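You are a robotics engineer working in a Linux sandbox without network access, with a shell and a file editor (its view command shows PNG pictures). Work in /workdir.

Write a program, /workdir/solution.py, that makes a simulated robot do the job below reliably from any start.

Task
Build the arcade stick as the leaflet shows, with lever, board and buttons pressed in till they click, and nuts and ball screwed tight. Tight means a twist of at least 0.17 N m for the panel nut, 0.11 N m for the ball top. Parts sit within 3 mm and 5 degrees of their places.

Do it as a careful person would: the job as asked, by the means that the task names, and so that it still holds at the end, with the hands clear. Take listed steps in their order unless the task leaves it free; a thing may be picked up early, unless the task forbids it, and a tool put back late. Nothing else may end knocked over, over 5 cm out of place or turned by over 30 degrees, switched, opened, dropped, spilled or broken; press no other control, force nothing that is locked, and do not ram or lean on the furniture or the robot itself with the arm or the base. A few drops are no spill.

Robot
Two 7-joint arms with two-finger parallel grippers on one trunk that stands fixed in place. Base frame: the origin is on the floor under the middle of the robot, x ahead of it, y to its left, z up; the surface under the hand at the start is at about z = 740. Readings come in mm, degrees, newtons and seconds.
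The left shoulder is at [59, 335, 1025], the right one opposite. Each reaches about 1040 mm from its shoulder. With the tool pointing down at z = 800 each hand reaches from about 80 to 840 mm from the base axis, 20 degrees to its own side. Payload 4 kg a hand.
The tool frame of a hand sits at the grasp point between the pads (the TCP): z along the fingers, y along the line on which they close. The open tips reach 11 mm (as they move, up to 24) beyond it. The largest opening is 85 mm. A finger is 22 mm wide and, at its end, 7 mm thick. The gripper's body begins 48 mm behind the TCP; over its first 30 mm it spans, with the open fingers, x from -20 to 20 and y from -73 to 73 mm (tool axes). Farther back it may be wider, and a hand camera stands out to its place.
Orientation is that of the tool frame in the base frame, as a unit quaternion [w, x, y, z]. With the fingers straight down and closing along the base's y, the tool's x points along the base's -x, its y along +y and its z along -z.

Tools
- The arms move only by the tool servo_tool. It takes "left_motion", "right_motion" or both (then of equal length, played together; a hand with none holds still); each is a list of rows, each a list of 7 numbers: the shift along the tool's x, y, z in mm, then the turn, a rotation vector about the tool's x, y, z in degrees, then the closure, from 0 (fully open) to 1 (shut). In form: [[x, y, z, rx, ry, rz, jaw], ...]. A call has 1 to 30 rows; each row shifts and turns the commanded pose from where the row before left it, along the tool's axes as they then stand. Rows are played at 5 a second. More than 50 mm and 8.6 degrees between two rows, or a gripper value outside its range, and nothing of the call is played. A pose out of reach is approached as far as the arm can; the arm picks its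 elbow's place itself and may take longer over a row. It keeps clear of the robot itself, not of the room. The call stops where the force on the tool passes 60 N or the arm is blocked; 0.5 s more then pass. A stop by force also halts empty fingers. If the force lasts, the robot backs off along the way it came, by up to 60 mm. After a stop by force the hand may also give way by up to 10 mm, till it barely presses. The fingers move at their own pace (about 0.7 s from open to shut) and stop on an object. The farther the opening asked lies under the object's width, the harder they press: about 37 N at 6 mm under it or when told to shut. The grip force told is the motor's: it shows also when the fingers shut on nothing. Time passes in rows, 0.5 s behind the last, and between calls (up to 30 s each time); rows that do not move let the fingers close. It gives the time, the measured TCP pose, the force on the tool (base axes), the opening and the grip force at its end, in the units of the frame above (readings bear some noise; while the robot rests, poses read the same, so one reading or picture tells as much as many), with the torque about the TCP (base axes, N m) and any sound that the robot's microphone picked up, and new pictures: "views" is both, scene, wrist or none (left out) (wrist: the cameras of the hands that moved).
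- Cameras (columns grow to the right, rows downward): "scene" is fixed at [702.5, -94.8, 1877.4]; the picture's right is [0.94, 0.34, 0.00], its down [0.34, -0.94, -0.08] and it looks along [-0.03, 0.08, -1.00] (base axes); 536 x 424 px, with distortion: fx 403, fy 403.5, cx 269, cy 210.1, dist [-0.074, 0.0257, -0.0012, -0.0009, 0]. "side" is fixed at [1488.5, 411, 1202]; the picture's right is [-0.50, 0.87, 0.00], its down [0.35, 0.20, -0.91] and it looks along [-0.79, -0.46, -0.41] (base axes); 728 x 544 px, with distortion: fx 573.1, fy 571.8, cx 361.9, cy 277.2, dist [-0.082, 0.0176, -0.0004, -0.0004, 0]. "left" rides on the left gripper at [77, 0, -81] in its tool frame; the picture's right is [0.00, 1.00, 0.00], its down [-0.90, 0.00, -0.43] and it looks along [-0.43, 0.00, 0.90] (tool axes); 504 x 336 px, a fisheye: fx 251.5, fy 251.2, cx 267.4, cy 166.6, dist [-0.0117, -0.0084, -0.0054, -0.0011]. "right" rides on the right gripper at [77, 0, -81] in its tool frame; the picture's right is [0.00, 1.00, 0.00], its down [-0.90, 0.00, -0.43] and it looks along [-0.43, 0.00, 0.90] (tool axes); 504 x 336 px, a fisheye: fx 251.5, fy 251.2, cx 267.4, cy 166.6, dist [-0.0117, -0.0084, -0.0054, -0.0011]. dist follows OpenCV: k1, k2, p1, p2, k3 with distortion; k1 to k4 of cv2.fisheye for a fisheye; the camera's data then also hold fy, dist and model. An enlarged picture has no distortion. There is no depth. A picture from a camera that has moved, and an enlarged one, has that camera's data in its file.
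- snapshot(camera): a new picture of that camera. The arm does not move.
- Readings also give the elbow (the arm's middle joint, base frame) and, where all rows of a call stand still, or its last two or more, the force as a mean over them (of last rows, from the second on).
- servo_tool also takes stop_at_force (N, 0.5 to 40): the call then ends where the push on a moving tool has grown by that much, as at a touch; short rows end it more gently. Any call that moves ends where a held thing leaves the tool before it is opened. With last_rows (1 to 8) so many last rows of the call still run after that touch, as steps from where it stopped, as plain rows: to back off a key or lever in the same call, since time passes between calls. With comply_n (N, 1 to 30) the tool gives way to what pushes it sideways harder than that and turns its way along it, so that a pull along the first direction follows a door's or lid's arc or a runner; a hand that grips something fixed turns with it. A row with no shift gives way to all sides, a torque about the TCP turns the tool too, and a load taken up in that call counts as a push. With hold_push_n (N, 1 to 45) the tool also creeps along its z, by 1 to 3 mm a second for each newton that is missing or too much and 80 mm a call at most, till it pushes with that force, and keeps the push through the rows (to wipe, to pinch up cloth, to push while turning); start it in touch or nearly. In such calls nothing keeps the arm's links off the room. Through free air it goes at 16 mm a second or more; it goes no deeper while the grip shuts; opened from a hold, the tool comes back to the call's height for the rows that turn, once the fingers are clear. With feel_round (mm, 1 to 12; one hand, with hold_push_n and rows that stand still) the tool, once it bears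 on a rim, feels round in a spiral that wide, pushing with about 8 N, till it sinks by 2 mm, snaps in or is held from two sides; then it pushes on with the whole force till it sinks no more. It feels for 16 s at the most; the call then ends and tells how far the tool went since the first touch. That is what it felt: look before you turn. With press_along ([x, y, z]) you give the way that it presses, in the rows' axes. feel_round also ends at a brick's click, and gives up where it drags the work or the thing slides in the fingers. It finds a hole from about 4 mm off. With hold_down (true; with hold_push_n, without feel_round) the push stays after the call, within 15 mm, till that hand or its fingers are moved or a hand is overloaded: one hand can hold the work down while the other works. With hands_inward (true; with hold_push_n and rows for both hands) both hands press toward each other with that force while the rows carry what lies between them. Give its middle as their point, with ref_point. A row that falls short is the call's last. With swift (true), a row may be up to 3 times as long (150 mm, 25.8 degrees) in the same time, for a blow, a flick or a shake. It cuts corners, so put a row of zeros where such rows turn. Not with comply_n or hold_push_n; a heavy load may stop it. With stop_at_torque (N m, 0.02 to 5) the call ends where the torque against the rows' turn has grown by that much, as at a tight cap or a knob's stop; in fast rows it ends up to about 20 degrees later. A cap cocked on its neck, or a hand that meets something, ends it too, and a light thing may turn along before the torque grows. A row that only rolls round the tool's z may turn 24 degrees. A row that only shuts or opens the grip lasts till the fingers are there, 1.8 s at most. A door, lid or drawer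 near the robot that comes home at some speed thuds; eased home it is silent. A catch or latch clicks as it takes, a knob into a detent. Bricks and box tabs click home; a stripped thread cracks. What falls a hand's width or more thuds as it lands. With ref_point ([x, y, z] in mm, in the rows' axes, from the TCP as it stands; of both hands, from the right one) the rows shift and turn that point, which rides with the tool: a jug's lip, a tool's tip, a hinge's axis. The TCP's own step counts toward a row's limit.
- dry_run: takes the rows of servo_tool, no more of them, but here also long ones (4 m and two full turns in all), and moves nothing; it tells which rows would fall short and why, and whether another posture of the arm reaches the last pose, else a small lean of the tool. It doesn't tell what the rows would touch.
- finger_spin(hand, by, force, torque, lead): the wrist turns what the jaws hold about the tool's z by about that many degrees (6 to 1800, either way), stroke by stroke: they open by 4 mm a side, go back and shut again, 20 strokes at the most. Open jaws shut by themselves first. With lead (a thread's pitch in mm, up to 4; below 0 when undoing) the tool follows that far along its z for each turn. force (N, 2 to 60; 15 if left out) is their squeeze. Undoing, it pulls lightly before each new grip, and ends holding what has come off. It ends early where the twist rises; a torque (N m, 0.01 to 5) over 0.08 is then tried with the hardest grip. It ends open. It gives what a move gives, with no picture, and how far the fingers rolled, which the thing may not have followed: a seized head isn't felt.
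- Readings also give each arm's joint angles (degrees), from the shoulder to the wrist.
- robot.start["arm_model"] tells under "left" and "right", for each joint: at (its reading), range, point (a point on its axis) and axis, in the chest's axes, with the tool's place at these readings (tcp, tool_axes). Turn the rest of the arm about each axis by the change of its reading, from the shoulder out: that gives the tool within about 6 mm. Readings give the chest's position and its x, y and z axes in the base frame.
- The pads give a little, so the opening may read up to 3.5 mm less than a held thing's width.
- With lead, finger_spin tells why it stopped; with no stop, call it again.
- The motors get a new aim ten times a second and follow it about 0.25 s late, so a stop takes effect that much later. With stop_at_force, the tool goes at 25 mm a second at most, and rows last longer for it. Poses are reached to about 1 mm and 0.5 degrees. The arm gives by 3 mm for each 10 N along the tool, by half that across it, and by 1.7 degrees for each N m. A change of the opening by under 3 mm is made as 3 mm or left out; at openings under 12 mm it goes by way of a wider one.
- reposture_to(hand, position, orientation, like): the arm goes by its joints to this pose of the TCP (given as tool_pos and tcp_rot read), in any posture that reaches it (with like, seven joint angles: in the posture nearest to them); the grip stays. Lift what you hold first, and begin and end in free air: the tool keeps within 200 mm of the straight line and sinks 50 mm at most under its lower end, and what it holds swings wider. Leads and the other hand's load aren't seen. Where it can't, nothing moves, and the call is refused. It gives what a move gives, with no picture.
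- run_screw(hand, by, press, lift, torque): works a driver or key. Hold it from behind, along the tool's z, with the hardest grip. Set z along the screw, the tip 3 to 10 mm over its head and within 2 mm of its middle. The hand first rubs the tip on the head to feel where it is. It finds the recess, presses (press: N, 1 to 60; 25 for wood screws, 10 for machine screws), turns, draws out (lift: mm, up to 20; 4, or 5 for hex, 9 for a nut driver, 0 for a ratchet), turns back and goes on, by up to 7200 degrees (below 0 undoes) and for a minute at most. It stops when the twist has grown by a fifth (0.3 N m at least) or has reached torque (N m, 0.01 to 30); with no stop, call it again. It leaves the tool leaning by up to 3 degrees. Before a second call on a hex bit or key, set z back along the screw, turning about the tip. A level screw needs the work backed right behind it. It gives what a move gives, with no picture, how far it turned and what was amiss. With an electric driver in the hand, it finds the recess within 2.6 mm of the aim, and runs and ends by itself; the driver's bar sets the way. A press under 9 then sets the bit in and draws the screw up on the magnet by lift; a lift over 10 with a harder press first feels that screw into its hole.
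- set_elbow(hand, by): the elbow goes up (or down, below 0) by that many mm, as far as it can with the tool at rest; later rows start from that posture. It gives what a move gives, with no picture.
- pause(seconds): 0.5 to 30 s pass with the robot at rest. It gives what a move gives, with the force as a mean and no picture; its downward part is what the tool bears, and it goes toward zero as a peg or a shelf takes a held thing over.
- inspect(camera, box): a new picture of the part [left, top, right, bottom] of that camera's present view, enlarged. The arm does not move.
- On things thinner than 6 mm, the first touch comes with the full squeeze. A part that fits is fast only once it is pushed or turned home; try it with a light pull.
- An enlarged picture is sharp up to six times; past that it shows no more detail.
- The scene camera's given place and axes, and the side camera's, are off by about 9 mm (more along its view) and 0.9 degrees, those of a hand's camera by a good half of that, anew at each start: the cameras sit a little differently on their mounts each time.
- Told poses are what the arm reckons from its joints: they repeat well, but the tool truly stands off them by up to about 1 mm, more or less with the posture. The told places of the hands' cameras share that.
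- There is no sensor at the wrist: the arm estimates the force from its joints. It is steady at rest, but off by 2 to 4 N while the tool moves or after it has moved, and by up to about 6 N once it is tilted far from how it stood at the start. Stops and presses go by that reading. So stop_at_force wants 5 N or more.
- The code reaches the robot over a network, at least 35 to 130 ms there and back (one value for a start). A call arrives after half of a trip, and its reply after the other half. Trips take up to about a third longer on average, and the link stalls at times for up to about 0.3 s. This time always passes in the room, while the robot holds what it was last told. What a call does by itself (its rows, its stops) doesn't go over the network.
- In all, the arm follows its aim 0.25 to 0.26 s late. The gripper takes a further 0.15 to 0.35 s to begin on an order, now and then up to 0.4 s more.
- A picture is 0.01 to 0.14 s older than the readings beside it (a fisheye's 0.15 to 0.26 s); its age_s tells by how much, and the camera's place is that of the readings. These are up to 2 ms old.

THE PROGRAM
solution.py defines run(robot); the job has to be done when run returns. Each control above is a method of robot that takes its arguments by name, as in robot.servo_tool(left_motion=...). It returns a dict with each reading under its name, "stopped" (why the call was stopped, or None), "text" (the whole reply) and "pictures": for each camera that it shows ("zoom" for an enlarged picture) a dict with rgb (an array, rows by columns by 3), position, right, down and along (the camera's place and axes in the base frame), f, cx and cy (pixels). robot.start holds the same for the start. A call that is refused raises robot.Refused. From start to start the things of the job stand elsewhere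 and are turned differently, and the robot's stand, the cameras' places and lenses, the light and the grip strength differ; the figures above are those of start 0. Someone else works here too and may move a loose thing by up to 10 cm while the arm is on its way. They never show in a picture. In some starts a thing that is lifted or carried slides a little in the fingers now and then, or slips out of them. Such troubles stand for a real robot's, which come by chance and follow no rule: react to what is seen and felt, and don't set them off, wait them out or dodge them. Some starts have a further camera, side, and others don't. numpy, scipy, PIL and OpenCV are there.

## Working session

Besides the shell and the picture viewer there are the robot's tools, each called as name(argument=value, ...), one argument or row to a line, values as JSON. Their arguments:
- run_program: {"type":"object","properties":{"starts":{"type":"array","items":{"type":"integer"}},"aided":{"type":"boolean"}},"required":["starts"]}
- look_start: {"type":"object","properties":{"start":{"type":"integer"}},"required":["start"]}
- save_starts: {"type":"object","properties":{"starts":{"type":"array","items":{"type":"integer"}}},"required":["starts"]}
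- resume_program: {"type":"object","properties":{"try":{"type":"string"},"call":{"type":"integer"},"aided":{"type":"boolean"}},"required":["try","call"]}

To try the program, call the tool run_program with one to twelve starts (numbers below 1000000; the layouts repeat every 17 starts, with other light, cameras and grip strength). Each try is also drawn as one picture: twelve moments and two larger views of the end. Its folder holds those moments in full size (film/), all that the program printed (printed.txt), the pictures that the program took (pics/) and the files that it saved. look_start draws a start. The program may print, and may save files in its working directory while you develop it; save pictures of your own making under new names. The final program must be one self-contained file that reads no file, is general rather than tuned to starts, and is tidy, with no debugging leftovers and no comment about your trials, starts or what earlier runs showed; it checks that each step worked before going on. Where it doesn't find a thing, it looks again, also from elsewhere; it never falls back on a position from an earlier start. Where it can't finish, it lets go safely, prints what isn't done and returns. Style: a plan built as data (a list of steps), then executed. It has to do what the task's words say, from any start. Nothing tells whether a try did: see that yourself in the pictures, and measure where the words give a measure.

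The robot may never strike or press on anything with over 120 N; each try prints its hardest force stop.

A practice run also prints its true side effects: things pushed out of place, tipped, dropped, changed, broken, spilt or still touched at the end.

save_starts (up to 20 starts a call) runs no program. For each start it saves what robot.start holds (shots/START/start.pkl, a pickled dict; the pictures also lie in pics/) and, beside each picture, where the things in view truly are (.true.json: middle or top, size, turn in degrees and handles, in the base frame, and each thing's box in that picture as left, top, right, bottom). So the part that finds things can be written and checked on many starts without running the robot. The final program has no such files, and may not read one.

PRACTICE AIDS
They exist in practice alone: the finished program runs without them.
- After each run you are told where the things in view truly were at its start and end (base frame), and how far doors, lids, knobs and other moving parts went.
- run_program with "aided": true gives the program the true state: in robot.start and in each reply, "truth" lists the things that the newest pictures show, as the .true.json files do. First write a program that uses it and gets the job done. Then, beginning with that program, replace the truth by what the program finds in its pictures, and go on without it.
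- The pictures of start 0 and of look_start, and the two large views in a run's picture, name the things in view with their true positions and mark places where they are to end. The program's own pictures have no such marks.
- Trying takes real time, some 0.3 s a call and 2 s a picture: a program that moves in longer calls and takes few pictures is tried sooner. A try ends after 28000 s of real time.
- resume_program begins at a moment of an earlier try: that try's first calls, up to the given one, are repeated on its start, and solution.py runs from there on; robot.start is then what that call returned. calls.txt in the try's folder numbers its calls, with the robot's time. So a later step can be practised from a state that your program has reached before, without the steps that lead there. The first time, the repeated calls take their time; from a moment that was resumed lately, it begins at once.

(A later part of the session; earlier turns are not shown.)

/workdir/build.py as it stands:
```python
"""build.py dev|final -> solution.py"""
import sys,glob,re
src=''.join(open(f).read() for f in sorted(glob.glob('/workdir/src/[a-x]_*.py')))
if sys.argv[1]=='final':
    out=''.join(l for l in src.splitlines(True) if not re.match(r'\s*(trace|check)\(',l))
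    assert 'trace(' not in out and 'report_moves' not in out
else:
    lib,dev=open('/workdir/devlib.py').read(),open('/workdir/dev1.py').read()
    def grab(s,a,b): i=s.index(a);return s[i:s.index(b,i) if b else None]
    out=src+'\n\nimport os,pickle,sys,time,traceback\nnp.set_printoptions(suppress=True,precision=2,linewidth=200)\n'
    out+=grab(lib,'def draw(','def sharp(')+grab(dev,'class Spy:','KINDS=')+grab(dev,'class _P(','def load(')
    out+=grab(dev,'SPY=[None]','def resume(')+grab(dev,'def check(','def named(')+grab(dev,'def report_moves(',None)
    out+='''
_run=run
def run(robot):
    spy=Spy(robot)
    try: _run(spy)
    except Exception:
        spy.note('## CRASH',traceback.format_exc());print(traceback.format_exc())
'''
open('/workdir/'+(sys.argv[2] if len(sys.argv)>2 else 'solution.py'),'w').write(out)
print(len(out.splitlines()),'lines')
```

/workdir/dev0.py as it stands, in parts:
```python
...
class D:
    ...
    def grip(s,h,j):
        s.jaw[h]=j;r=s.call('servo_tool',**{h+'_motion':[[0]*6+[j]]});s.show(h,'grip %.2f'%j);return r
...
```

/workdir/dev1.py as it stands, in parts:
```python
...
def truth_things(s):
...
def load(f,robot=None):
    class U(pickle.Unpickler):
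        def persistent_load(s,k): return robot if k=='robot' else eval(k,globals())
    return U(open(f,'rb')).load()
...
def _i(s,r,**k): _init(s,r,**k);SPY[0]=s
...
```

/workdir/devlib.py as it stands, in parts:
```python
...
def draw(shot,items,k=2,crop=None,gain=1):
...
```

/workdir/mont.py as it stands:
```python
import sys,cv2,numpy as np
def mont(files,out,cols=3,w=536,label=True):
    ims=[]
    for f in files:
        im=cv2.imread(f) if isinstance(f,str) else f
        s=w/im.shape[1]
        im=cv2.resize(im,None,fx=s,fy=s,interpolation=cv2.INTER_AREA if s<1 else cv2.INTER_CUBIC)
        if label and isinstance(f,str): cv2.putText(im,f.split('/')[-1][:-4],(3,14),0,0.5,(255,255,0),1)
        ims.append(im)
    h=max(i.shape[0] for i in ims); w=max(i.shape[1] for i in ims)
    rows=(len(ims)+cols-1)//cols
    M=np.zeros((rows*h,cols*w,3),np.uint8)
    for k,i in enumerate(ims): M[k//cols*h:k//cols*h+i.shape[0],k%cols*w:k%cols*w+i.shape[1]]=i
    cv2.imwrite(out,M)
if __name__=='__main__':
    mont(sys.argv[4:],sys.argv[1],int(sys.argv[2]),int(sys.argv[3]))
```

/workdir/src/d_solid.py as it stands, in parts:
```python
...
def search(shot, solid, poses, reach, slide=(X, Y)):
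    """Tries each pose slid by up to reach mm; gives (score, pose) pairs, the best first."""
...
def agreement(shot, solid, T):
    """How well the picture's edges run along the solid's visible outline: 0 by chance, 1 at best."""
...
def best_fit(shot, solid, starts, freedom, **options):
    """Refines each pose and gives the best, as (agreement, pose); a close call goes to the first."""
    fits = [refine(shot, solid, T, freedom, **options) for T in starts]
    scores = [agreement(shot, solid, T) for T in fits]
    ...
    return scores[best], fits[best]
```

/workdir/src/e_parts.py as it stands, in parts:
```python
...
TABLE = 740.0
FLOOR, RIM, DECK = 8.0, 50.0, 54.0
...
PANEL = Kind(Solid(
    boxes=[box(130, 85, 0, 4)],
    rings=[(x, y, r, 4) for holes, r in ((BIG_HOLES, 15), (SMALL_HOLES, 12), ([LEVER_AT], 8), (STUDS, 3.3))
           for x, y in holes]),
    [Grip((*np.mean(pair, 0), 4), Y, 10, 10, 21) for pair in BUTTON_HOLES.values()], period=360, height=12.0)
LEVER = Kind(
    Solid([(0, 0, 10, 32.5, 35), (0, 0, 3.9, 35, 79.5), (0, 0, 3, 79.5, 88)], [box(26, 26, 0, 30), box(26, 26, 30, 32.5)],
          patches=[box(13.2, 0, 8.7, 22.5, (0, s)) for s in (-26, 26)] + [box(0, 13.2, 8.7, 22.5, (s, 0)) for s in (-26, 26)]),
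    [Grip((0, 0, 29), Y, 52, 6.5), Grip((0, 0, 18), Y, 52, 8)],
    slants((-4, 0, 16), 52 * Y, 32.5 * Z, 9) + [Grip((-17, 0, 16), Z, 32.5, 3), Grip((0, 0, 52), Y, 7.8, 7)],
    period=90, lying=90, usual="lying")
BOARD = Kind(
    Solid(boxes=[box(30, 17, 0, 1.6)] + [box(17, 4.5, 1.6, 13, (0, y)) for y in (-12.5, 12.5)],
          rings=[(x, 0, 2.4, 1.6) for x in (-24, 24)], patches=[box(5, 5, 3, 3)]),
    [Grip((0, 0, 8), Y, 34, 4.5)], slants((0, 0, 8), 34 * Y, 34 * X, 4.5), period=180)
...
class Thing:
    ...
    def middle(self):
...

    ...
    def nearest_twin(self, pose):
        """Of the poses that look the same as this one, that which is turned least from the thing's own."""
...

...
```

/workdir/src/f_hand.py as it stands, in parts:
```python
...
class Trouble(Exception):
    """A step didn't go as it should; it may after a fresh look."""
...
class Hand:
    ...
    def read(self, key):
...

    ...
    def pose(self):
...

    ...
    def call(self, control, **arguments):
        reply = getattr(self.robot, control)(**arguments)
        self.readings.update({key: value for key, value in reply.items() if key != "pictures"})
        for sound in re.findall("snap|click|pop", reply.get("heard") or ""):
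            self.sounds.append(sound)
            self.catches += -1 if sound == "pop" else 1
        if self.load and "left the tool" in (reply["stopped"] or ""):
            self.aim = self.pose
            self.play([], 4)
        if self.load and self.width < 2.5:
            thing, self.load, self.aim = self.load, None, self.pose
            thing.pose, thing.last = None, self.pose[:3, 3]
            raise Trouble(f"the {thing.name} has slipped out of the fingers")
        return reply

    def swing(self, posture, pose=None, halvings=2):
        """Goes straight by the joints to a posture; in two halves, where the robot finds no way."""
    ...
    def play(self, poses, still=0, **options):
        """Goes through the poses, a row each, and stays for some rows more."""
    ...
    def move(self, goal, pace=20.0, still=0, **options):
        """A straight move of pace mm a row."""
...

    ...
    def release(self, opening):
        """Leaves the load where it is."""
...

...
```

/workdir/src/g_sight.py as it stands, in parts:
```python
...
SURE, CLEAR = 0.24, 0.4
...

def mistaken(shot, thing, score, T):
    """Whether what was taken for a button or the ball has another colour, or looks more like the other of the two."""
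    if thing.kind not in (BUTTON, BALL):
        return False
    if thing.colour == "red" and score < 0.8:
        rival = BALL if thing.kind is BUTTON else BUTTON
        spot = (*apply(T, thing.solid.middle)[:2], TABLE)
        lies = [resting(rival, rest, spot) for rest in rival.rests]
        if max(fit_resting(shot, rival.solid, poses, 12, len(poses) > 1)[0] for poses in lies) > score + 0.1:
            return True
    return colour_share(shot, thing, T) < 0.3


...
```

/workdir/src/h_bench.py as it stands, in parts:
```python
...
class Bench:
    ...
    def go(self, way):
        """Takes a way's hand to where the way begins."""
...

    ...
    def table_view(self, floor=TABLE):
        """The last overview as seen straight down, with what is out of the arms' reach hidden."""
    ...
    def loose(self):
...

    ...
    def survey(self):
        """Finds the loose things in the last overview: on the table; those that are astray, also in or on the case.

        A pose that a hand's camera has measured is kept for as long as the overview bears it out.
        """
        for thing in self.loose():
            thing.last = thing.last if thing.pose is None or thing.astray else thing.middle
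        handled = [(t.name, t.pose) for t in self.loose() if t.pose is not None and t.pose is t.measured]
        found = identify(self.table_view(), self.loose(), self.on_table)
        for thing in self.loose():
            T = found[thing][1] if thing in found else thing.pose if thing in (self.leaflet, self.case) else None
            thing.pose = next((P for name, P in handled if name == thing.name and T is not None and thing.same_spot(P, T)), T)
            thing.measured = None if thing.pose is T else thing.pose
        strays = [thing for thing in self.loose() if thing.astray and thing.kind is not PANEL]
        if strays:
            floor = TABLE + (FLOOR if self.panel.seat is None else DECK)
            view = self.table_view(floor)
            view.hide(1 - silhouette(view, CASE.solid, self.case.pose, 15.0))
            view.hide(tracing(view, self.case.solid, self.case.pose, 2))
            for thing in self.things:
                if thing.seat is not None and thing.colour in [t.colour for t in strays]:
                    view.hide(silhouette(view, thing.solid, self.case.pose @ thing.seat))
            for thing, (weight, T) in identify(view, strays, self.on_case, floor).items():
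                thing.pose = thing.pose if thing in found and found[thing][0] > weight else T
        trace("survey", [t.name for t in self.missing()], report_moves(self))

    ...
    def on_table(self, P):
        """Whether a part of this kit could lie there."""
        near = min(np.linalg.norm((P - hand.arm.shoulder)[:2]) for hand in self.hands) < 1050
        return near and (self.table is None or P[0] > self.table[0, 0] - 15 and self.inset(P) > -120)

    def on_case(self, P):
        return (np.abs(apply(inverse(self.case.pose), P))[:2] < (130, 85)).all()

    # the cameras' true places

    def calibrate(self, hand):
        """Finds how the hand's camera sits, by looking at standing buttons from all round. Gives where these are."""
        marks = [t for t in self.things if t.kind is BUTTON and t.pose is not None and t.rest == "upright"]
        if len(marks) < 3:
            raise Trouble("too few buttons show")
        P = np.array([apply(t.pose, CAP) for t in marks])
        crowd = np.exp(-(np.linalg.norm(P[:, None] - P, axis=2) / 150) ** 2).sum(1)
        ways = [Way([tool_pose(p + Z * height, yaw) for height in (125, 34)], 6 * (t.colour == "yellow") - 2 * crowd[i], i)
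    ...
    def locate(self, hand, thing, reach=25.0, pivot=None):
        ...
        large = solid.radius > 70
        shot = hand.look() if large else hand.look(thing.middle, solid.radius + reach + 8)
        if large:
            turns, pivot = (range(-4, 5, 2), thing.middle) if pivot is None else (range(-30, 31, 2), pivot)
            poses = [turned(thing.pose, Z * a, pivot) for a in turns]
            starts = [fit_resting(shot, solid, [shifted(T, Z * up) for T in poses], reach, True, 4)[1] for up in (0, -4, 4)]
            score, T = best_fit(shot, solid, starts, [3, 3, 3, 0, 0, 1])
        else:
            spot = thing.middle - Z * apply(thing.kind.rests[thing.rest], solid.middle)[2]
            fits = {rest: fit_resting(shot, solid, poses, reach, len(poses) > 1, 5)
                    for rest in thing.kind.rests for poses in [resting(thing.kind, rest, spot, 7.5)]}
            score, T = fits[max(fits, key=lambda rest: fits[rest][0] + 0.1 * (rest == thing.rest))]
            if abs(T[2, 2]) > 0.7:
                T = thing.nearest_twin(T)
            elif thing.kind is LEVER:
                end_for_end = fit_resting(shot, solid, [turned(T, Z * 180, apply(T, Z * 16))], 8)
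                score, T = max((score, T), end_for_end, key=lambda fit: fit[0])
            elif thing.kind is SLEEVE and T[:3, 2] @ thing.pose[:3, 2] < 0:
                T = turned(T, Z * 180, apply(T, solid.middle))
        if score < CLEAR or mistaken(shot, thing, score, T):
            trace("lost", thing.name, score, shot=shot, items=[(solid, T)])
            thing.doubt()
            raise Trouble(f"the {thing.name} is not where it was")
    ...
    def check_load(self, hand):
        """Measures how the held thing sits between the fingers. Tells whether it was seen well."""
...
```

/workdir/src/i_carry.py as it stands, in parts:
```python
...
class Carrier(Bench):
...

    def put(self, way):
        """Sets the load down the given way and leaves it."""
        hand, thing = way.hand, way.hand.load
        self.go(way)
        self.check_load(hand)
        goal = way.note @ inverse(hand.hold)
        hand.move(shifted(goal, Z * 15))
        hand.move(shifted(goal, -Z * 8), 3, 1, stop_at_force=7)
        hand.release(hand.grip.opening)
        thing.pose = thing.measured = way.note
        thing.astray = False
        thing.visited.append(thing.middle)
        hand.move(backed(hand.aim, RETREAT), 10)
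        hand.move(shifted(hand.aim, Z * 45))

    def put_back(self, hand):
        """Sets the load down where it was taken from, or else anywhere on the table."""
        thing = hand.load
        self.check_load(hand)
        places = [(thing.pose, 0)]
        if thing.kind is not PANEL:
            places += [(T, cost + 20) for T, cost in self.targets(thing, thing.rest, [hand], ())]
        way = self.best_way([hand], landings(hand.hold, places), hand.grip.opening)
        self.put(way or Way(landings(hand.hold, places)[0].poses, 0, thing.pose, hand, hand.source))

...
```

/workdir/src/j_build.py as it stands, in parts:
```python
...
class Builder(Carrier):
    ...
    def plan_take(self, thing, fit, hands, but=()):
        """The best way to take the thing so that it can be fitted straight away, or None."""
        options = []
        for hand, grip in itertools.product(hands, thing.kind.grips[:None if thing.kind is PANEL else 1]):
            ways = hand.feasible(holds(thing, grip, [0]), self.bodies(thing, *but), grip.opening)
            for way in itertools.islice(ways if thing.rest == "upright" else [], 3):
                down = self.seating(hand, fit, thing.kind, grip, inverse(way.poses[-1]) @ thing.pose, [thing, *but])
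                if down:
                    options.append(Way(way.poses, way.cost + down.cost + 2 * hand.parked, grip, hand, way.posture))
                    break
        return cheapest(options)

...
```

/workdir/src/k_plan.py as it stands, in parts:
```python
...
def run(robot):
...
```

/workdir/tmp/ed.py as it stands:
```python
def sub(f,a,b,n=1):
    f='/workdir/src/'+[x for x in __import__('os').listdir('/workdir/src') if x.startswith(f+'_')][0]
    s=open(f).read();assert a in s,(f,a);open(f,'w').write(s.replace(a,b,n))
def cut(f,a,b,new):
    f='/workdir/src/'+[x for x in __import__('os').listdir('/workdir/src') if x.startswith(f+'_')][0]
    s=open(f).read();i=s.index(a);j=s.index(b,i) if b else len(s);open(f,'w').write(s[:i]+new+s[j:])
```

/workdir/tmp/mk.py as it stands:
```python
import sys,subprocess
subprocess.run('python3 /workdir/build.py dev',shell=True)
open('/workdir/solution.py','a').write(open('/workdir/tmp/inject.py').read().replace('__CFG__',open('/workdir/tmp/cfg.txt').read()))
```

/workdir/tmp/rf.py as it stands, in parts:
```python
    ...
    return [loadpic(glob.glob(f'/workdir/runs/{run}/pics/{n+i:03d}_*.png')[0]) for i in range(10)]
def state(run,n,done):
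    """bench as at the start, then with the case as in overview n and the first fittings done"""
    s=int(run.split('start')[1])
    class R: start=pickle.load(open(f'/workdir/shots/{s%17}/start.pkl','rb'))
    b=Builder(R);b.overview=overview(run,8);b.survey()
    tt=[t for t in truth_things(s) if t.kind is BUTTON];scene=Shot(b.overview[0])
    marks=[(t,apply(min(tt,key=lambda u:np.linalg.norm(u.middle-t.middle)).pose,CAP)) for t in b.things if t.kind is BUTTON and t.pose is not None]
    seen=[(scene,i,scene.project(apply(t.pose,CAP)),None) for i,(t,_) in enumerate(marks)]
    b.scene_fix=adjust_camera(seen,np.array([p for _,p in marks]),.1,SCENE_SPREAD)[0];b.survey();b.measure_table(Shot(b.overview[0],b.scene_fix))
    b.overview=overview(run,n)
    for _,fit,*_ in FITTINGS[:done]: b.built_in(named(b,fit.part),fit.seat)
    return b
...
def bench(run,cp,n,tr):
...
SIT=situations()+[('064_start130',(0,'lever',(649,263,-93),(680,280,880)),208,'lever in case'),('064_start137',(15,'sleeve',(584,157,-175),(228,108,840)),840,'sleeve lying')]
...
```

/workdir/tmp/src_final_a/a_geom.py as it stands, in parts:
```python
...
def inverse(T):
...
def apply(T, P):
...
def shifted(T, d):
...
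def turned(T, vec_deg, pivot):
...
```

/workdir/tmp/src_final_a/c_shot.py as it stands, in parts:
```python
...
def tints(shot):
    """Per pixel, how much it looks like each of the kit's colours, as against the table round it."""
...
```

```bash
cd /workdir && grep "^##" runs/067_start125/log.txt | cut -c1-130 | awk '/DROP sleeve \[496/,0' | head -12; grep -B6 "## took sleeve" runs/067_start125/log.txt | tail -5 | cut -c1-170; python3 mont.py tmp/m1.png 4 400 runs/067_start126/v008.jpg runs/067_start126/v009.jpg runs/067_start125/v046.jpg runs/067_start125/v047.jpg
```

```text
## DROP sleeve [496.5 27.5 928.5] [-60.04 35.23 188.5 ]
## TROUBLE fit the sleeve the sleeve has slipped out of the fingers 
## survey []  sleeve>191@[502, 61, 801]l
## stage sleeve left 14 [ 0. 0. -1.] [-0. -0. -1.] [442.42 199.85 747. ]
## locate sleeve 0.90 [-1.59 -0.8  0. ] 1.04 v046
## took sleeve 29.60 14
## TROUBLE fit the sleeve the fingers missed the sleeve 
## survey ['sleeve', 'small button'] 
## survey ['sleeve', 'small button'] 
## look round 320 -330 ['sleeve', 'small button'] v047
## look round 320 0 ['sleeve', 'small button'] v048
## look round 320 330 ['sleeve', 'small button'] v049
626 t1283.7 servo_tool left=1r[0.0,0.0,0.0,0.0,0.0,0.0]j0.67 -> l [501.0,53.7,890.1] F[1.1,-0.3,-0.6] M[0.07,0.19,-0.03] w28.4 g0.1  
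627 t1284.9 servo_tool left=3r[1.0,2.0,40.0,0.0,0.0,1.0]j0.67 -> l [499.4,52.9,851.5] F[0.3,-1.2,4.3] M[0.15,-0.17,-0.04] w28.4 g0.0  
628 t1286.9 servo_tool left=7r[0.0,0.0,30.0,0.0,0.0,0.0]j0.67 stop_at_force=12 -> l [498.9,52.0,822.9] F[-0.3,-1.6,5.1] M[0.11,0.04,0.02] w31.6 g0.5  
629 t1292.6 servo_tool left=1r[0.0,0.0,0.0,0.0,0.0,0.0]j1.00 -> l [498.6,52.6,821.4] F[-0.7,-0.7,3.6] M[0.05,-0.11,-0.02] w29.6 g27.3  
## took sleeve 29.60 14
```

View /workdir/tmp/m1.png

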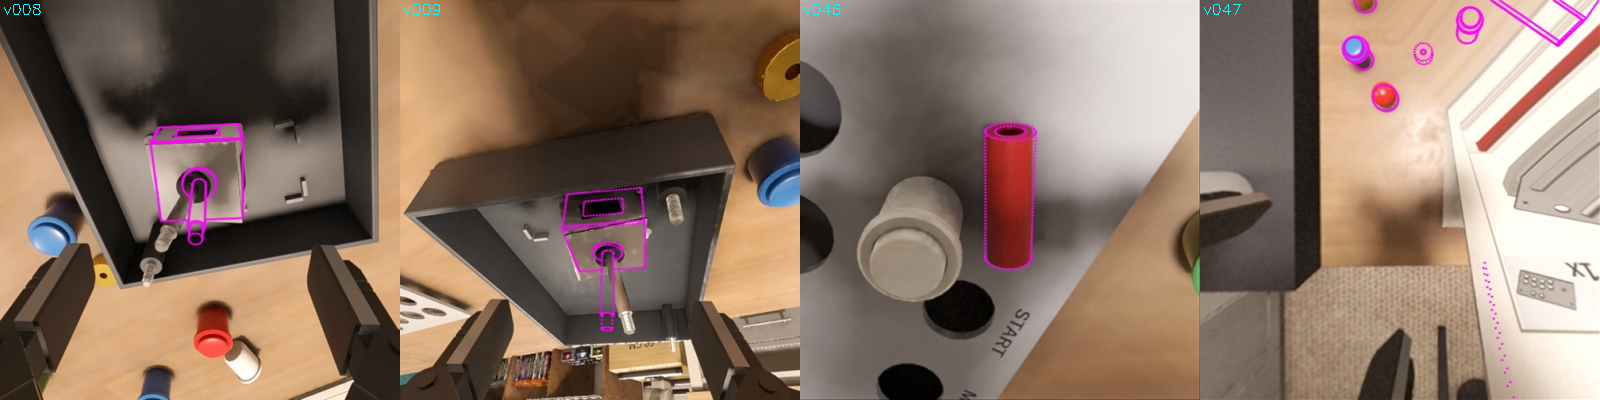

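```bash
cd /workdir && cat > tmp/e1.py <<'E'
from ed import *
sub('g','''def mistaken(shot''','''def fit_propped(shot, solid, T):
    """The same for a thing that lies about so, but propped up on something."""
    T = shifted(T, Z * 5)
    for step, reach in ((10, 15), (4, 6), (2, 3)):
        poses = [turned(T, np.multiply(turn, step), apply(T, solid.middle))
                 for turn in itertools.product(range(-2, 3), range(-2, 3), range(-1, 2))]
        score, T = best_fit(shot, solid, [T for _, T in search(shot, solid, poses, reach)[:4]], [4] * 6)
    return score, T


def mistaken(shot''')
E
(cd tmp; python3 e1.py); cat > tmp/t4.py <<'E'
exec(open('/workdir/dev1.py').read())
fs=[]
for v in('126/v008','126/v009','126/v010','126/v011','125/v039','125/v040','125/v041','125/v042'):
    shot,items=load(f'/workdir/runs/067_start{v}.pkl');so,T=items[0];t0=time.process_time()
    s,P=fit_propped(shot,so,T);print(v,round(agreement(shot,so,T),2),round(s,2),P[:3,3],P[:3,2],round(time.process_time()-t0,1))
    fs.append(f'/workdir/tmp/p{v[-3:]}.png');cv2.imwrite(fs[-1],draw(shot,[(so,P)],500/shot.size[0],gain=1.4))
E
python3 tmp/t4.py; python3 mont.py tmp/m1.png 3 380 tmp/p008.png tmp/p009.png tmp/p042.png
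```

```text
126/v008 0.35 0.7 [593.15 120.99 753.19] [-0.21  0.09  0.97] 1.2
126/v009 0.37 0.65 [594.19 122.79 752.58] [-0.21  0.07  0.98] 0.7
126/v010 0.36 0.55 [582.09 114.99 751.24] [0.18 0.26 0.95] 1.2
126/v011 0.34 0.65 [594.35 123.14 752.14] [-0.22  0.04  0.97] 0.8
125/v039 0.31 0.39 [631.89  28.97 811.81] [-0.82  0.5  -0.3 ] 0.6
125/v040 0.31 0.41 [617.04 119.66 798.08] [-0.49 -0.6   0.64] 0.6
125/v041 0.22 0.28 [573.51 -74.41 808.46] [-0.55 -0.81  0.21] 0.7
125/v042 0.55 0.9 [648.78  98.84 828.04] [ 0.18  0.19 -0.96] 0.6
```

View /workdir/tmp/m1.png

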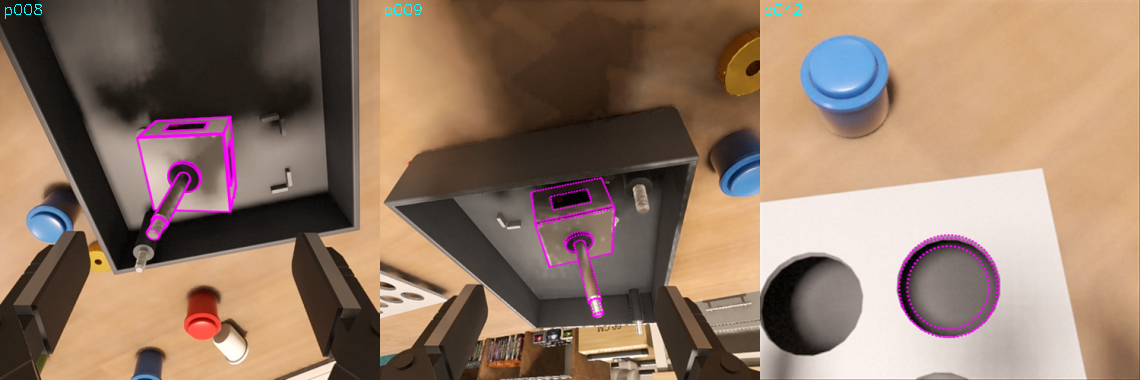

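```bash
cd /workdir && cat > tmp/e1.py <<'E'
from ed import *
cut('g','def fit_propped','def mistaken','''def fit_propped(shot, solid, T):
    """The same for a thing that lies about so, but may be propped up on something."""
    fits = [(0.0, shifted(T, Z * 5))]
    for step, reach, count in ((10, 15, 16), (4, 6, 2), (2, 3, 1)):
        turns = step * np.array(list(itertools.product(range(-2, 3), range(-2, 3), range(-1, 2))))
        fits = [best_fit(shot, solid, [start], [4] * 6) for _, T in fits[:4] for _, start in search(
            shot, solid, [turned(T, turn, apply(T, solid.middle)) for turn in turns], reach)[:count]]
        fits.sort(key=lambda fit: -fit[0])
    return fits[0]


''')
sub('h','''            if abs(T[2, 2]) > 0.7:
                T = thing.nearest_twin(T)
''','''            if thing.astray and thing.kind in (LEVER, BOARD) and score < 0.7:
                propped = fit_propped(shot, solid, T)
                score, T = propped if propped[0] > max(score, CLEAR) + 0.12 else (score, T)
            if abs(T[2, 2]) > 0.7:
                T = thing.nearest_twin(T)
''')
sub('h','''            spot = thing.middle - Z * apply(thing.kind.rests[thing.rest], solid.middle)[2]
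''','''            spot = (*thing.middle[:2], self.case_top() if thing.astray and self.on_case(thing.middle) else TABLE)
''')
sub('h','''            floor = TABLE + (FLOOR if self.panel.seat is None else DECK)
            view = self.table_view(floor)
''','''            view = self.table_view(self.case_top())
''')
sub('h','''identify(view, strays, self.on_case, floor)''','''identify(view, strays, self.on_case, self.case_top())''')
sub('h','''            for thing, (weight, T) in identify(view, strays''','''            if self.panel.seat is not None:
                tints(view)["white"] = tints(view)["grey"] * (1 - tints(view)["black"])
            for thing, (weight, T) in identify(view, strays''')
sub('h','''    # the cameras' true places
''','''    def case_top(self):
        """The height at which what falls on the case comes to lie."""
        return TABLE + (FLOOR if self.panel.seat is None else DECK)

    # the cameras' true places
''')
sub('j','''ways if thing.rest == "upright" else []''','''ways if thing.pose[2, 2] > 0.997 else []''')
sub('i','''        places = [(thing.pose, 0)]
''','''        places = [(thing.pose, 100 * self.on_case(thing.middle))]
''')
sub('i','''"""Sets the load down where it was taken from, or else anywhere on the table."""''','''"""Sets the load down on the table, best where it was taken from."""''')
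E
(cd tmp; python3 e1.py); sed -i "s/,'125\/v039'.*042')/)/" tmp/t4.py; python3 tmp/t4.py; cat > tmp/t5.py <<'E'
exec(open('/workdir/tmp/rf.py').read())
sits=[s for s in SIT if s[0][:3] in('065','067') and 'slipped' in s[3]]
for sit in sits:
    b=bench(*sit);name=re.search(r'the ([a-z ]+?) has slip',sit[3][4:])[1].split('the ')[-1]
    t=[t for t in b.loose() if t.name==name]
    for u in t: u.astray=True;u.last=b.case.middle if u is t[0] else None
    log=[];_i=identify
    def identify(v,th,p,floor=TABLE):
        f=_i(v,th,p,floor);log.append((f,v));return f
    b.survey();identify=_i
    print(sit[0],sit[1],name,[(round(f[u][0],2),apply(f[u][1],u.solid.middle).round().tolist(),round(f[u][1][2,2])) if u in f else None for f,_ in log for u in t])
    if name=='small button':
        v=log[1][1];cv2.imwrite('/workdir/tmp/m1.png',np.hstack([draw(v,[(u.solid,T) for u,(_,T) in log[1][0].items()],500,(b.case.middle,160)),draw(v,[],500,((513,75,800),60))]))
E
python3 tmp/t5.py
```

```text
126/v008 0.35 0.7 [593.13 120.99 753.14] [-0.21  0.08  0.97] 3.6
126/v009 0.37 0.65 [594.23 122.75 752.61] [-0.21  0.07  0.98] 2.3
126/v010 0.36 0.71 [592.95 120.72 752.85] [-0.2   0.09  0.98] 3.6
126/v011 0.34 0.65 [594.33 123.12 752.16] [-0.22  0.04  0.97] 2.2
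065_start124 s1 yellow button [(np.float64(0.29), [706.0, 223.0, 756.0], 1), (0.91, [355.0, 179.0, 756.0], 1), None, None]
065_start124 s5 red button [None, (0.92, [393.0, -204.0, 756.0], 1), None, (0.81, [604.0, 59.0, 810.0], 1)]
065_start124 s10 sleeve [(np.float64(0.41), [252.0, -228.0, 747.0], 0), None]
065_start124 s10 dust cover [(np.float64(0.6), [367.0, -119.0, 746.0], 1), (np.float64(0.22), [467.0, 160.0, 800.0], 1)]
065_start124 s19 ball [None, None]
065_start130 s2 lever [(np.float64(0.44), [1045.0, -51.0, 766.0], 0), None]
065_start137 s2 lever [(np.float64(0.37), [533.0, 10.0, 784.0], 1), None]
067_start121 s2 lever [(np.float64(0.43), [506.0, 151.0, 766.0], 0), None]
067_start121 s3 board [None, (np.float64(0.61), [629.0, 377.0, 754.0], 1)]
067_start125 s1 sleeve [(np.float64(0.56), [475.0, -6.0, 760.0], 1), None]
067_start125 s5 nut [None, (0.95, [355.0, -113.0, 745.0], 1), None, None]
067_start125 s6 small button [None, (0.67, [261.0, 146.0, 753.0], 0), (np.float64(0.29), [640.0, 147.0, 807.0], 0), (0.47, [529.0, 67.0, 807.0], 0)]
067_start125 s6 sleeve [None, (np.float64(0.55), [502.0, 61.0, 801.0], 0)]
067_start126 s2 lever [None, (np.float64(0.4), [590.0, 120.0, 792.0], 1)]
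```

View /workdir/tmp/m1.png

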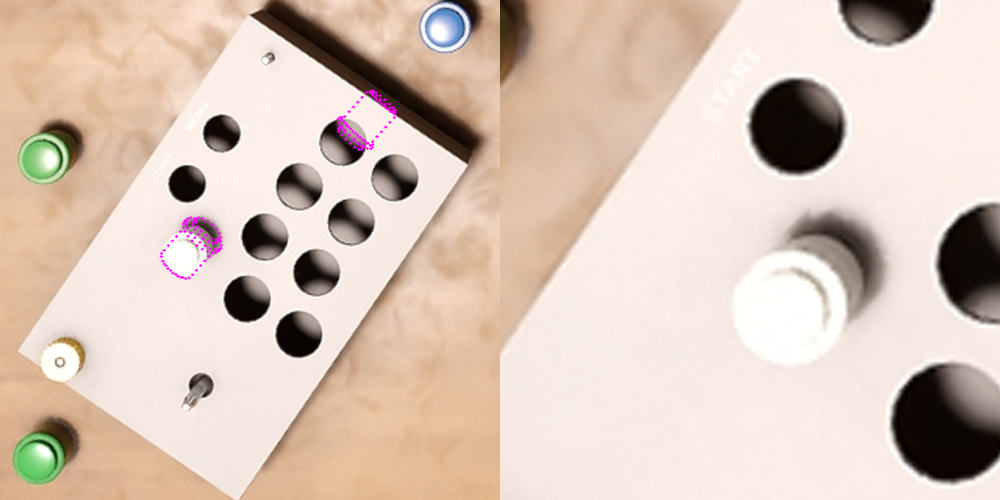

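```bash
cd /workdir && cat > tmp/t6.py <<'E'
exec(open('/workdir/tmp/rf.py').read())
def one(run):
    s=int(run.split('start')[1])
    try: b=state(run,8,0)
    except Exception as e: return f'{s} ERR {e}'
    tt=truth_things(s);bad=''
    for t in b.things[1:]:
        c=[u for u in tt if u.kind is t.kind]
        if t.pose is None: bad+=f' [{t.name} missing]'
        elif c:
            u=min(c,key=lambda u:np.linalg.norm(u.middle-t.middle));d=np.linalg.norm(u.middle-t.middle)
            if d>12 or u.rest!=t.rest: bad+=f' [{t.name} {d:.0f} {t.rest}]'
    return f'{s}{bad}'
import multiprocessing as mp
runs=[os.path.basename(r) for r in sorted(glob.glob('/workdir/runs/06[1-4]*'))]
with mp.get_context('fork').Pool(2) as p: print(' | '.join(p.map(one,runs)))
E
OMP_NUM_THREADS=1 OPENBLAS_NUM_THREADS=1 timeout 570 python3 tmp/t6.py
cat > tmp/cfg.txt <<'E'
{125:([0,1,2,3,4,15,16,17,18],{'small button':[('case',(-10,30))],'sleeve':[('case',(-60,35))]}),
126:([0,1,2,3,4],{'lever':[('case',(-55,25))],'board':[('move',110),('case',(-60,35))],'panel':[('lift',),('move',100)]})}
E
python3 tmp/mk.py
```

```text
117 ERR list index out of range | 118 | 119 ERR list index out of range | 120 | 127 ERR list index out of range | 128 | 129 ERR list index out of range | 132 | 133 ERR list index out of range | 121 ERR list index out of range | 122 ERR list index out of range | 123 ERR list index out of range | 124 | 125 | 126 ERR list index out of range | 130 | 131 ERR list index out of range | 134 ERR list index out of range | 135 ERR list index out of range | 136 | 137
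2369 lines
```

run_program(
  starts=[125,126],
)

```text
start 125: the program ran to its end; ended at 1128 s after 619 calls; force stops 0; side effects: none; picture: runs/068_start125/film.png
truly, at the start (base frame, mm): arcade stick case middle [634.0, -5.0, 773.0], turned -3.0 degrees; top panel middle [962.0, 34.0, 754.0], turned -172.0 degrees; shaft sleeve middle [441.0, -7.0, 760.0], turned -4.0 degrees; dust cover middle [344.0, 22.0, 746.0], turned -8.0 degrees; lever unit middle [850.0, -121.0, 766.0], turned 168.0 degrees; encoder board middle [1010.0, -129.0, 746.0], turned -170.0 degrees; arcade button middle [424.0, 301.0, 757.0], turned -150.0 degrees; arcade button middle [333.0, 215.0, 757.0], turned 8.0 degrees; arcade button middle [249.0, 60.0, 757.0], turned 139.0 degrees; arcade button middle [269.0, -32.0, 757.0], turned -45.0 degrees; arcade button middle [418.0, -79.0, 757.0], turned -79.0 degrees; arcade button middle [423.0, 116.0, 757.0], turned 76.0 degrees; arcade button middle [685.0, 200.0, 757.0], turned 148.0 degrees; arcade button middle [516.0, 167.0, 757.0], turned -61.0 degrees; small button middle [453.0, 52.0, 753.0], turned 154.0 degrees; small button middle [484.0, 230.0, 753.0], turned 79.0 degrees
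truly, at the end (base frame, mm): arcade stick case middle [556.0, 55.0, 773.0], turned 57.0 degrees; top panel middle [557.0, 56.0, 792.0], turned 57.0 degrees; shaft sleeve middle [531.0, -26.0, 805.0], turned 125.0 degrees; dust cover middle [531.0, -25.0, 800.0], turned -10.0 degrees; lever unit middle [531.0, -26.0, 792.0], turned -33.0 degrees; encoder board middle [483.0, 20.0, 760.0], turned -123.0 degrees; arcade button middle [424.0, 301.0, 757.0], turned -150.0 degrees; arcade button middle [333.0, 215.0, 757.0], turned 8.0 degrees; arcade button middle [249.0, 60.0, 757.0], turned 139.0 degrees; arcade button middle [269.0, -32.0, 757.0], turned -45.0 degrees; arcade button middle [418.0, -75.0, 757.0], turned -81.0 degrees; arcade button middle [423.0, 116.0, 757.0], turned 76.0 degrees; arcade button middle [685.0, 200.0, 757.0], turned 148.0 degrees; arcade button middle [280.0, -106.0, 757.0], turned -121.0 degrees; small button middle [542.0, 135.0, 785.0], turned 31.0 degrees; small button middle [520.0, 102.0, 785.0], turned 98.0 degrees
done find the parts
done set the case out
fit the lever: the lever is not where it was
done fit the lever
done fit the board
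done fit the panel
fit the small button: the small button has slipped out of the fingers
done fit the small button
fit the small button: the small button has slipped out of the fingers
done fit the small button
fit the sleeve: the sleeve has slipped out of the fingers
done fit the sleeve
done fit the dust cover

start 126: the program ran to its end; ended at 876 s after 470 calls; force stops 1, the hardest at 89 N; side effects: none; picture: runs/068_start126/film.png
truly, at the start (base frame, mm): arcade stick case middle [686.0, 71.0, 773.0], turned 0.0 degrees; top panel middle [974.0, 102.0, 754.0], turned 177.0 degrees; shaft sleeve middle [708.0, -50.0, 760.0], turned -48.0 degrees; dust cover middle [295.0, -122.0, 746.0], turned 97.0 degrees; lever unit middle [995.0, -142.0, 766.0], turned -3.0 degrees; encoder board middle [824.0, -82.0, 746.0], turned -150.0 degrees; arcade button middle [409.0, 183.0, 757.0], turned -93.0 degrees; arcade button middle [507.0, -15.0, 757.0], turned 98.0 degrees; arcade button middle [331.0, 223.0, 757.0], turned -18.0 degrees; arcade button middle [614.0, -98.0, 757.0], turned -104.0 degrees; arcade button middle [306.0, 17.0, 757.0], turned 72.0 degrees; arcade button middle [391.0, -153.0, 757.0], turned -94.0 degrees; arcade button middle [410.0, -57.0, 757.0], turned 94.0 degrees; arcade button middle [474.0, 139.0, 757.0], turned 0.0 degrees; small button middle [372.0, 59.0, 753.0], turned -108.0 degrees; small button middle [506.0, -70.0, 753.0], turned 92.0 degrees
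truly, at the end (base frame, mm): arcade stick case middle [625.0, 182.0, 773.0], turned 70.0 degrees; top panel middle [625.0, 182.0, 792.0], turned 70.0 degrees; shaft sleeve middle [708.0, -50.0, 760.0], turned -48.0 degrees; dust cover middle [295.0, -122.0, 746.0], turned 97.0 degrees; lever unit middle [620.0, 97.0, 792.0], turned 160.0 degrees; encoder board middle [562.0, 130.0, 760.0], turned -110.0 degrees; arcade button middle [409.0, 183.0, 757.0], turned -93.0 degrees; arcade button middle [507.0, -15.0, 757.0], turned 98.0 degrees; arcade button middle [331.0, 223.0, 757.0], turned -18.0 degrees; arcade button middle [614.0, -98.0, 757.0], turned -104.0 degrees; arcade button middle [306.0, 17.0, 757.0], turned 72.0 degrees; arcade button middle [274.0, -241.0, 757.0], turned -90.0 degrees; arcade button middle [410.0, -57.0, 757.0], turned 94.0 degrees; arcade button middle [474.0, 139.0, 757.0], turned 0.0 degrees; small button middle [372.0, 59.0, 753.0], turned -108.0 degrees; small button middle [506.0, -70.0, 753.0], turned 92.0 degrees
done find the parts
done set the case out
fit the lever: the lever has shifted in the fingers
done fit the lever
fit the board: the board has slipped out of the fingers
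fit the board: the board has slipped out of the fingers
done fit the board
fit the panel: the panel has slipped out of the fingers
fit the panel: the panel has slipped out of the fingers
done fit the panel
```

```bash
cd /workdir && cp tmp/solution_final_a.py solution.py; grep "^##" runs/068_start126/log.txt | cut -c1-130 | awk '/DROP/,0' | grep -v "## \(seat\|tap\|look round\)" | head -50; grep -n "STOP" runs/068_start126/log.txt | cut -c1-300
```

```text
## DROP lever [582.4 139. 854.7] [-55.43 25.54 114.7 ]
## locate case 0.87 [ 0.52 -0.7 -1.03] 0.25 v008
## load lever 0.19 6.85 [0.95 5.22 6.85] [ 0.5  9.53 -0.75] v010
## TROUBLE fit the lever the lever has shifted in the fingers 
## load lever 0.11 0.12 [ 0.34 -4.44 -0.7 ] [0.1 8.05 0.45] v011
## load lever 0.10 5.72 [-0.26 5.97 5.61] [ 0.23 -0.35 -0.05] v012
## survey []  case>128@[628, 184, 773]u lever>730@[273, -210, 766]l nut>179@[295, 135, 745]u green button>151@[271, -247, 756]l
## stage lever left 52 [ 0. 0. -1.] [-0. -0. -1.] [468.  276.89 766. ]
## locate lever 0.79 [-17.12 -22.77  0. ] 179.81 v013
## stage lever left 52 [-0.29 -0.37 -0.88] [-0.44 -0.76 -0.47] [430. 285. 740.]
## locate lever 0.79 [0.64 1.53 0. ] 0.05 v014
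## took lever 52.10 52
## load lever 0.82 0.10 [-0.21 -0.12 0.11] [-0.4 -0.24 0.25] v015
## locate lever 0.78 [0.05 0.38 0. ] 0.15 v016
## took lever 52.10 52
## locate case 0.77 [-2.64 -1.51 -1.19] 0.01 v017
## load lever 0.86 0.99 [ 1.2 -0.51 0. ] [-0.04 -0.11 0.28] v019
## down 2.30 [ 0.31 -0.3 ]
## touch [ 0.12 -0.4  0.9 ]
## pressed [-5.7 2.1 33.1] [-0.58 -0.5 -0.3 ] ['snap']
## checkpoint s3 250
## stage board right 34 [ 0.35 0.2 -0.91] [ 0.41 0.  -0.91] [595. -15. 740.]
## locate board 0.90 [-3.63 1.24 0. ] 0.13 v020
## took board 33.80 34
## DROP board [818.3 -85.4 839.6] [-187.09 -271.99  99.6 ]
## TROUBLE fit the board the board has slipped out of the fingers 
## survey []  board>55@[790, -44, 746]u
## stage board right 34 [ 0.35 0.21 -0.91] [ 0.41 -0.  -0.91] [595. -15. 740.]
## locate board 0.92 [-3.25 0.84 0. ] 0.01 v021
## took board 33.80 34
## load board 0.89 -0.21 [ 0.3 -0.04 -0.36] [-0.12 0.12 -0.11] v022
## locate board 0.87 [0.36 0.16 0. ] 0.04 v023
## took board 33.80 34
## DROP board [574. 138.8 841. ] [-60.29 35.7 101. ]
## TROUBLE fit the board the board has slipped out of the fingers 
## survey []  board>278@[578, 137, 754]u
## stage board left 41.64 [ 0. 0. -1.] [ 0. 0. -1.] [ 385. -135. 740.]
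## locate board 0.85 [-1.39 1.08 8.1 ] 23.10 v024
## stage board left 34.00 [-0.24 0.1 -0.97] [ 0.08 -0.12 -0.99] [ 355. -180. 740.]
## locate board 0.62 [-0.47 -0.08 -1.13] 1.05 v025
## took board 33.80 34.00
## load board 0.78 0.70 [0.02 0.12 0.23] [ 0.12 -0.22 0.08] v026
## locate board 0.87 [-0.26 -0.02 0. ] 0.03 v027
## took board 33.80 34
## locate case 0.80 [-1.94 -0.93 -0.66] 0.19 v028
## load board 0.78 0.11 [-0.04 0.02 0. ] [ 0.02 -0.43 0.1 ] v030
## down 1.70 [-0.19 0.21]
## touch [ 0.27 -0.09 1.01]
## pressed [-4.5 2.9 32.9] [ 0.27 -0.09 -0.39] ['snap']
## checkpoint s4 379
109:99 t249.4 servo_tool left=9r[0.7,-0.0,23.0,-0.0,-0.0,0.0]j1.00 stop_at_force=7 -> l [296.7,135.1,766.8] F[0.2,-0.9,0.8] M[0.16,-0.1,0.14] w23.2 g41.9 STOP stopped in row 8 (left hand): the force on the tool changed by as much as was asked; the commanded pose now lies on the row's line, as far al
159:140 t333.0 servo_tool right=9r[9.2,0.1,21.1,0.0,-0.0,-0.0]j1.00 stop_at_force=7 -> r [285.5,-210.3,782.0] F[0.1,-1.1,1.4] M[0.13,-0.09,0.07] w52.1 g41.7 STOP stopped in row 8 (right hand): the force on the tool changed by as much as was asked; the commanded pose now lies on the row's line, as fa
203:175 t384.5 servo_tool left=3r[-0.0,-0.2,55.0,0.0,0.0,0.0]j1.00 -> l [289.1,-218.9,874.9] F[-1.6,0.1,2.3] M[0.02,-0.22,0.26] w5.7 g40.9 STOP stopped in row 3 (left hand): the force on the tool passed its limit at 89 N (the readings are from after the stop); the commanded pose is now the measured 
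204:176 t385.7 servo_tool left=30r[-10.0,8.8,87.7,-1.2,-2.7,0.4]j1.00 stop_at_force=7 -> l [291.2,-217.8,874.8] F[-0.5,-0.3,1.8] M[0.13,-0.13,0.25] w5.7 g40.6 STOP stopped in row 3 (left hand): the force on the tool changed by as much as was asked; the commanded pose now lies on the row's line, as f
249:214 t462.4 servo_tool left=9r[-20.3,-0.1,10.8,0.0,0.0,-0.0]j1.00 stop_at_force=7 -> l [435.2,294.1,764.3] F[1.1,2.2,1.2] M[-0.08,-0.23,0.29] w52.1 g41.5 STOP stopped in row 8 (left hand): the force on the tool changed by as much as was asked; the commanded pose now lies on the row's line, as far
349:295 t589.6 servo_tool right=9r[-9.3,0.1,21.0,0.0,-0.0,0.0]j1.00 stop_at_force=7 -> r [588.9,-14.8,768.4] F[-1.8,-0.7,1.2] M[0.04,-0.18,-0.04] w33.8 g41.9 STOP stopped in row 8 (right hand): the force on the tool changed by as much as was asked; the commanded pose now lies on the row's line, as f
409:344 t669.2 servo_tool left=9r[-3.2,0.0,22.8,-0.0,0.0,-0.0]j1.00 stop_at_force=7 -> l [353.6,-178.3,767.1] F[0.3,0.0,-0.2] M[-0.03,-0.07,0.07] w33.8 g42.0 STOP stopped in row 8 (left hand): the force on the tool changed by as much as was asked; the commanded pose now lies on the row's line, as fa
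444:373 t708.4 servo_tool left=5r[-0.1,-0.0,9.7,0.0,0.0,0.0]j0.79 stop_at_force=7 -> l [563.0,130.6,791.6] F[0.7,0.5,1.8] M[-0.03,-0.07,0.1] w17.9 g0.3 STOP stopped in row 5 (left hand): the force on the tool changed by as much as was asked; the commanded pose now lies on the row's line, as far alon
```

```bash
cd /workdir && cat > tmp/e1.py <<'E'
from ed import *
cut('f','''        if self.load and "left the tool"''','''        return reply

    def swing''','''        slid = self.load and "left the tool" in (reply["stopped"] or "")
        if slid:
            self.aim = self.pose
            self.play([], 4)
        if self.load and self.width < 2.5:
            thing, self.load, self.aim = self.load, None, self.pose
            thing.pose, thing.last = None, self.pose[:3, 3]
            raise Trouble(f"the {thing.name} has slipped out of the fingers")
        if slid:
            raise Trouble(f"the {self.load.name} has shifted in the fingers")
''')
sub('i','''    def put(self, way):
        """Sets the load down the given way and leaves it."""
        hand, thing = way.hand, way.hand.load
        self.go(way)
        self.check_load(hand)
        goal = way.note @ inverse(hand.hold)
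        hand.move(shifted(goal, Z * 15))
        hand.move(shifted(goal, -Z * 8), 3, 1, stop_at_force=7)
        hand.release(hand.grip.opening)
        thing.pose = thing.measured = way.note
''','''    def put(self, way, slack=0.0):
        """Sets the load down the given way and leaves it. Feels for the table, by the slack farther than reckoned."""
        hand, thing = way.hand, way.hand.load
        self.go(way)
        seen = not slack and self.check_load(hand)
        goal = way.note @ inverse(hand.hold)
        if seen:
            hand.move(shifted(goal, Z * 15))
        hand.move(shifted(goal, -Z * (8 + slack)), 3, 1, stop_at_force=7)
        hand.release(hand.grip.opening)
        thing.pose, thing.measured = way.note, way.note if seen else None
''')
sub('i','''        """Sets the load down on the table, best where it was taken from."""
        thing = hand.load
        self.check_load(hand)
''','''        """Sets the load down on the table, best where it was taken from. If it isn't seen well, it may hang far lower."""
        thing = hand.load
        slack = 0.0 if self.check_load(hand) or thing.kind is PANEL else 1.3 * thing.solid.radius
        hand.hold = hand.hold @ inverse(thing.pose) @ shifted(thing.pose, -Z * slack)
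''')
sub('i','''0, thing.pose, hand, hand.source))''','''0, thing.pose, hand, hand.source), slack)''')
E
(cd tmp; python3 e1.py)
for f in runs/0[456]*/log.txt; do grep -A2 "left the tool" $f | grep -c "slipped" | tr '\n' '/' ; grep -c "left the tool" $f | tr '\n' ' '; done | tr ' ' '\n' | sort | uniq -c | tr '\n' ';'; echo; grep -h -B1 -A2 "TROUBLE.*shifted" runs/0[56]*/log.txt | grep "## load" | cut -c1-110; grep -h -B1 -A40 "TROUBLE.*not where" runs/068_start125/log.txt | grep "^##" | cut -c1-130 | head -5
sed -i "s/b=state(run,8,0)/b=state(run,first(run),0)/" tmp/t6.py; sed -i "s/b.overview=overview(run,8)/b.overview=overview(run,first(run))/; s/^def state/def first(run): return sorted(int(os.path.basename(p).split('_')[0]) for p in glob.glob(f'\/workdir\/runs\/{run}\/pics\/*_scene.png'))[1]\ndef state/" tmp/rf.py; OMP_NUM_THREADS=1 OPENBLAS_NUM_THREADS=1 timeout 560 python3 tmp/t6.py
```

```text
     19 0/0;     23 0/1;      5 0/2;      4 1/1;      2 1/2;      1 1/3;      1 2/2;      2 2/3;      1 2/4;      1 3/4;
## load lever 0.12 7.36 [ 1.36 -0.49 7.36] [-0.04 20.62 0.09] v017
## load lever 0.20 8.92 [1.48 5.3 8.92] [-0.03 11.56 -0.08] v010
## load lever 0.19 6.85 [0.95 5.22 6.85] [ 0.5  9.53 -0.75] v010
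## lost lever 0.35 v011
## TROUBLE fit the lever the lever is not where it was 
## survey []  case>100@[557, 56, 773]u lever>571@[546, 364, 766]l sleeve>173@[325, 120, 760]u small button>210@[265, 150, 753]l bl
## stage lever left 52 [-0.31 -0.36 -0.88] [-0.44 -0.76 -0.47] [280. 285. 740.]
## locate lever 0.78 [ 1.5 -0.59 0. ] 0.26 v012
117 | 118 | 119 | 120 | 127 | 128 | 129 | 132 | 133 | 121 | 122 | 123 | 124 | 125 | 126 | 130 | 131 | 134 | 135 | 136 | 137
```

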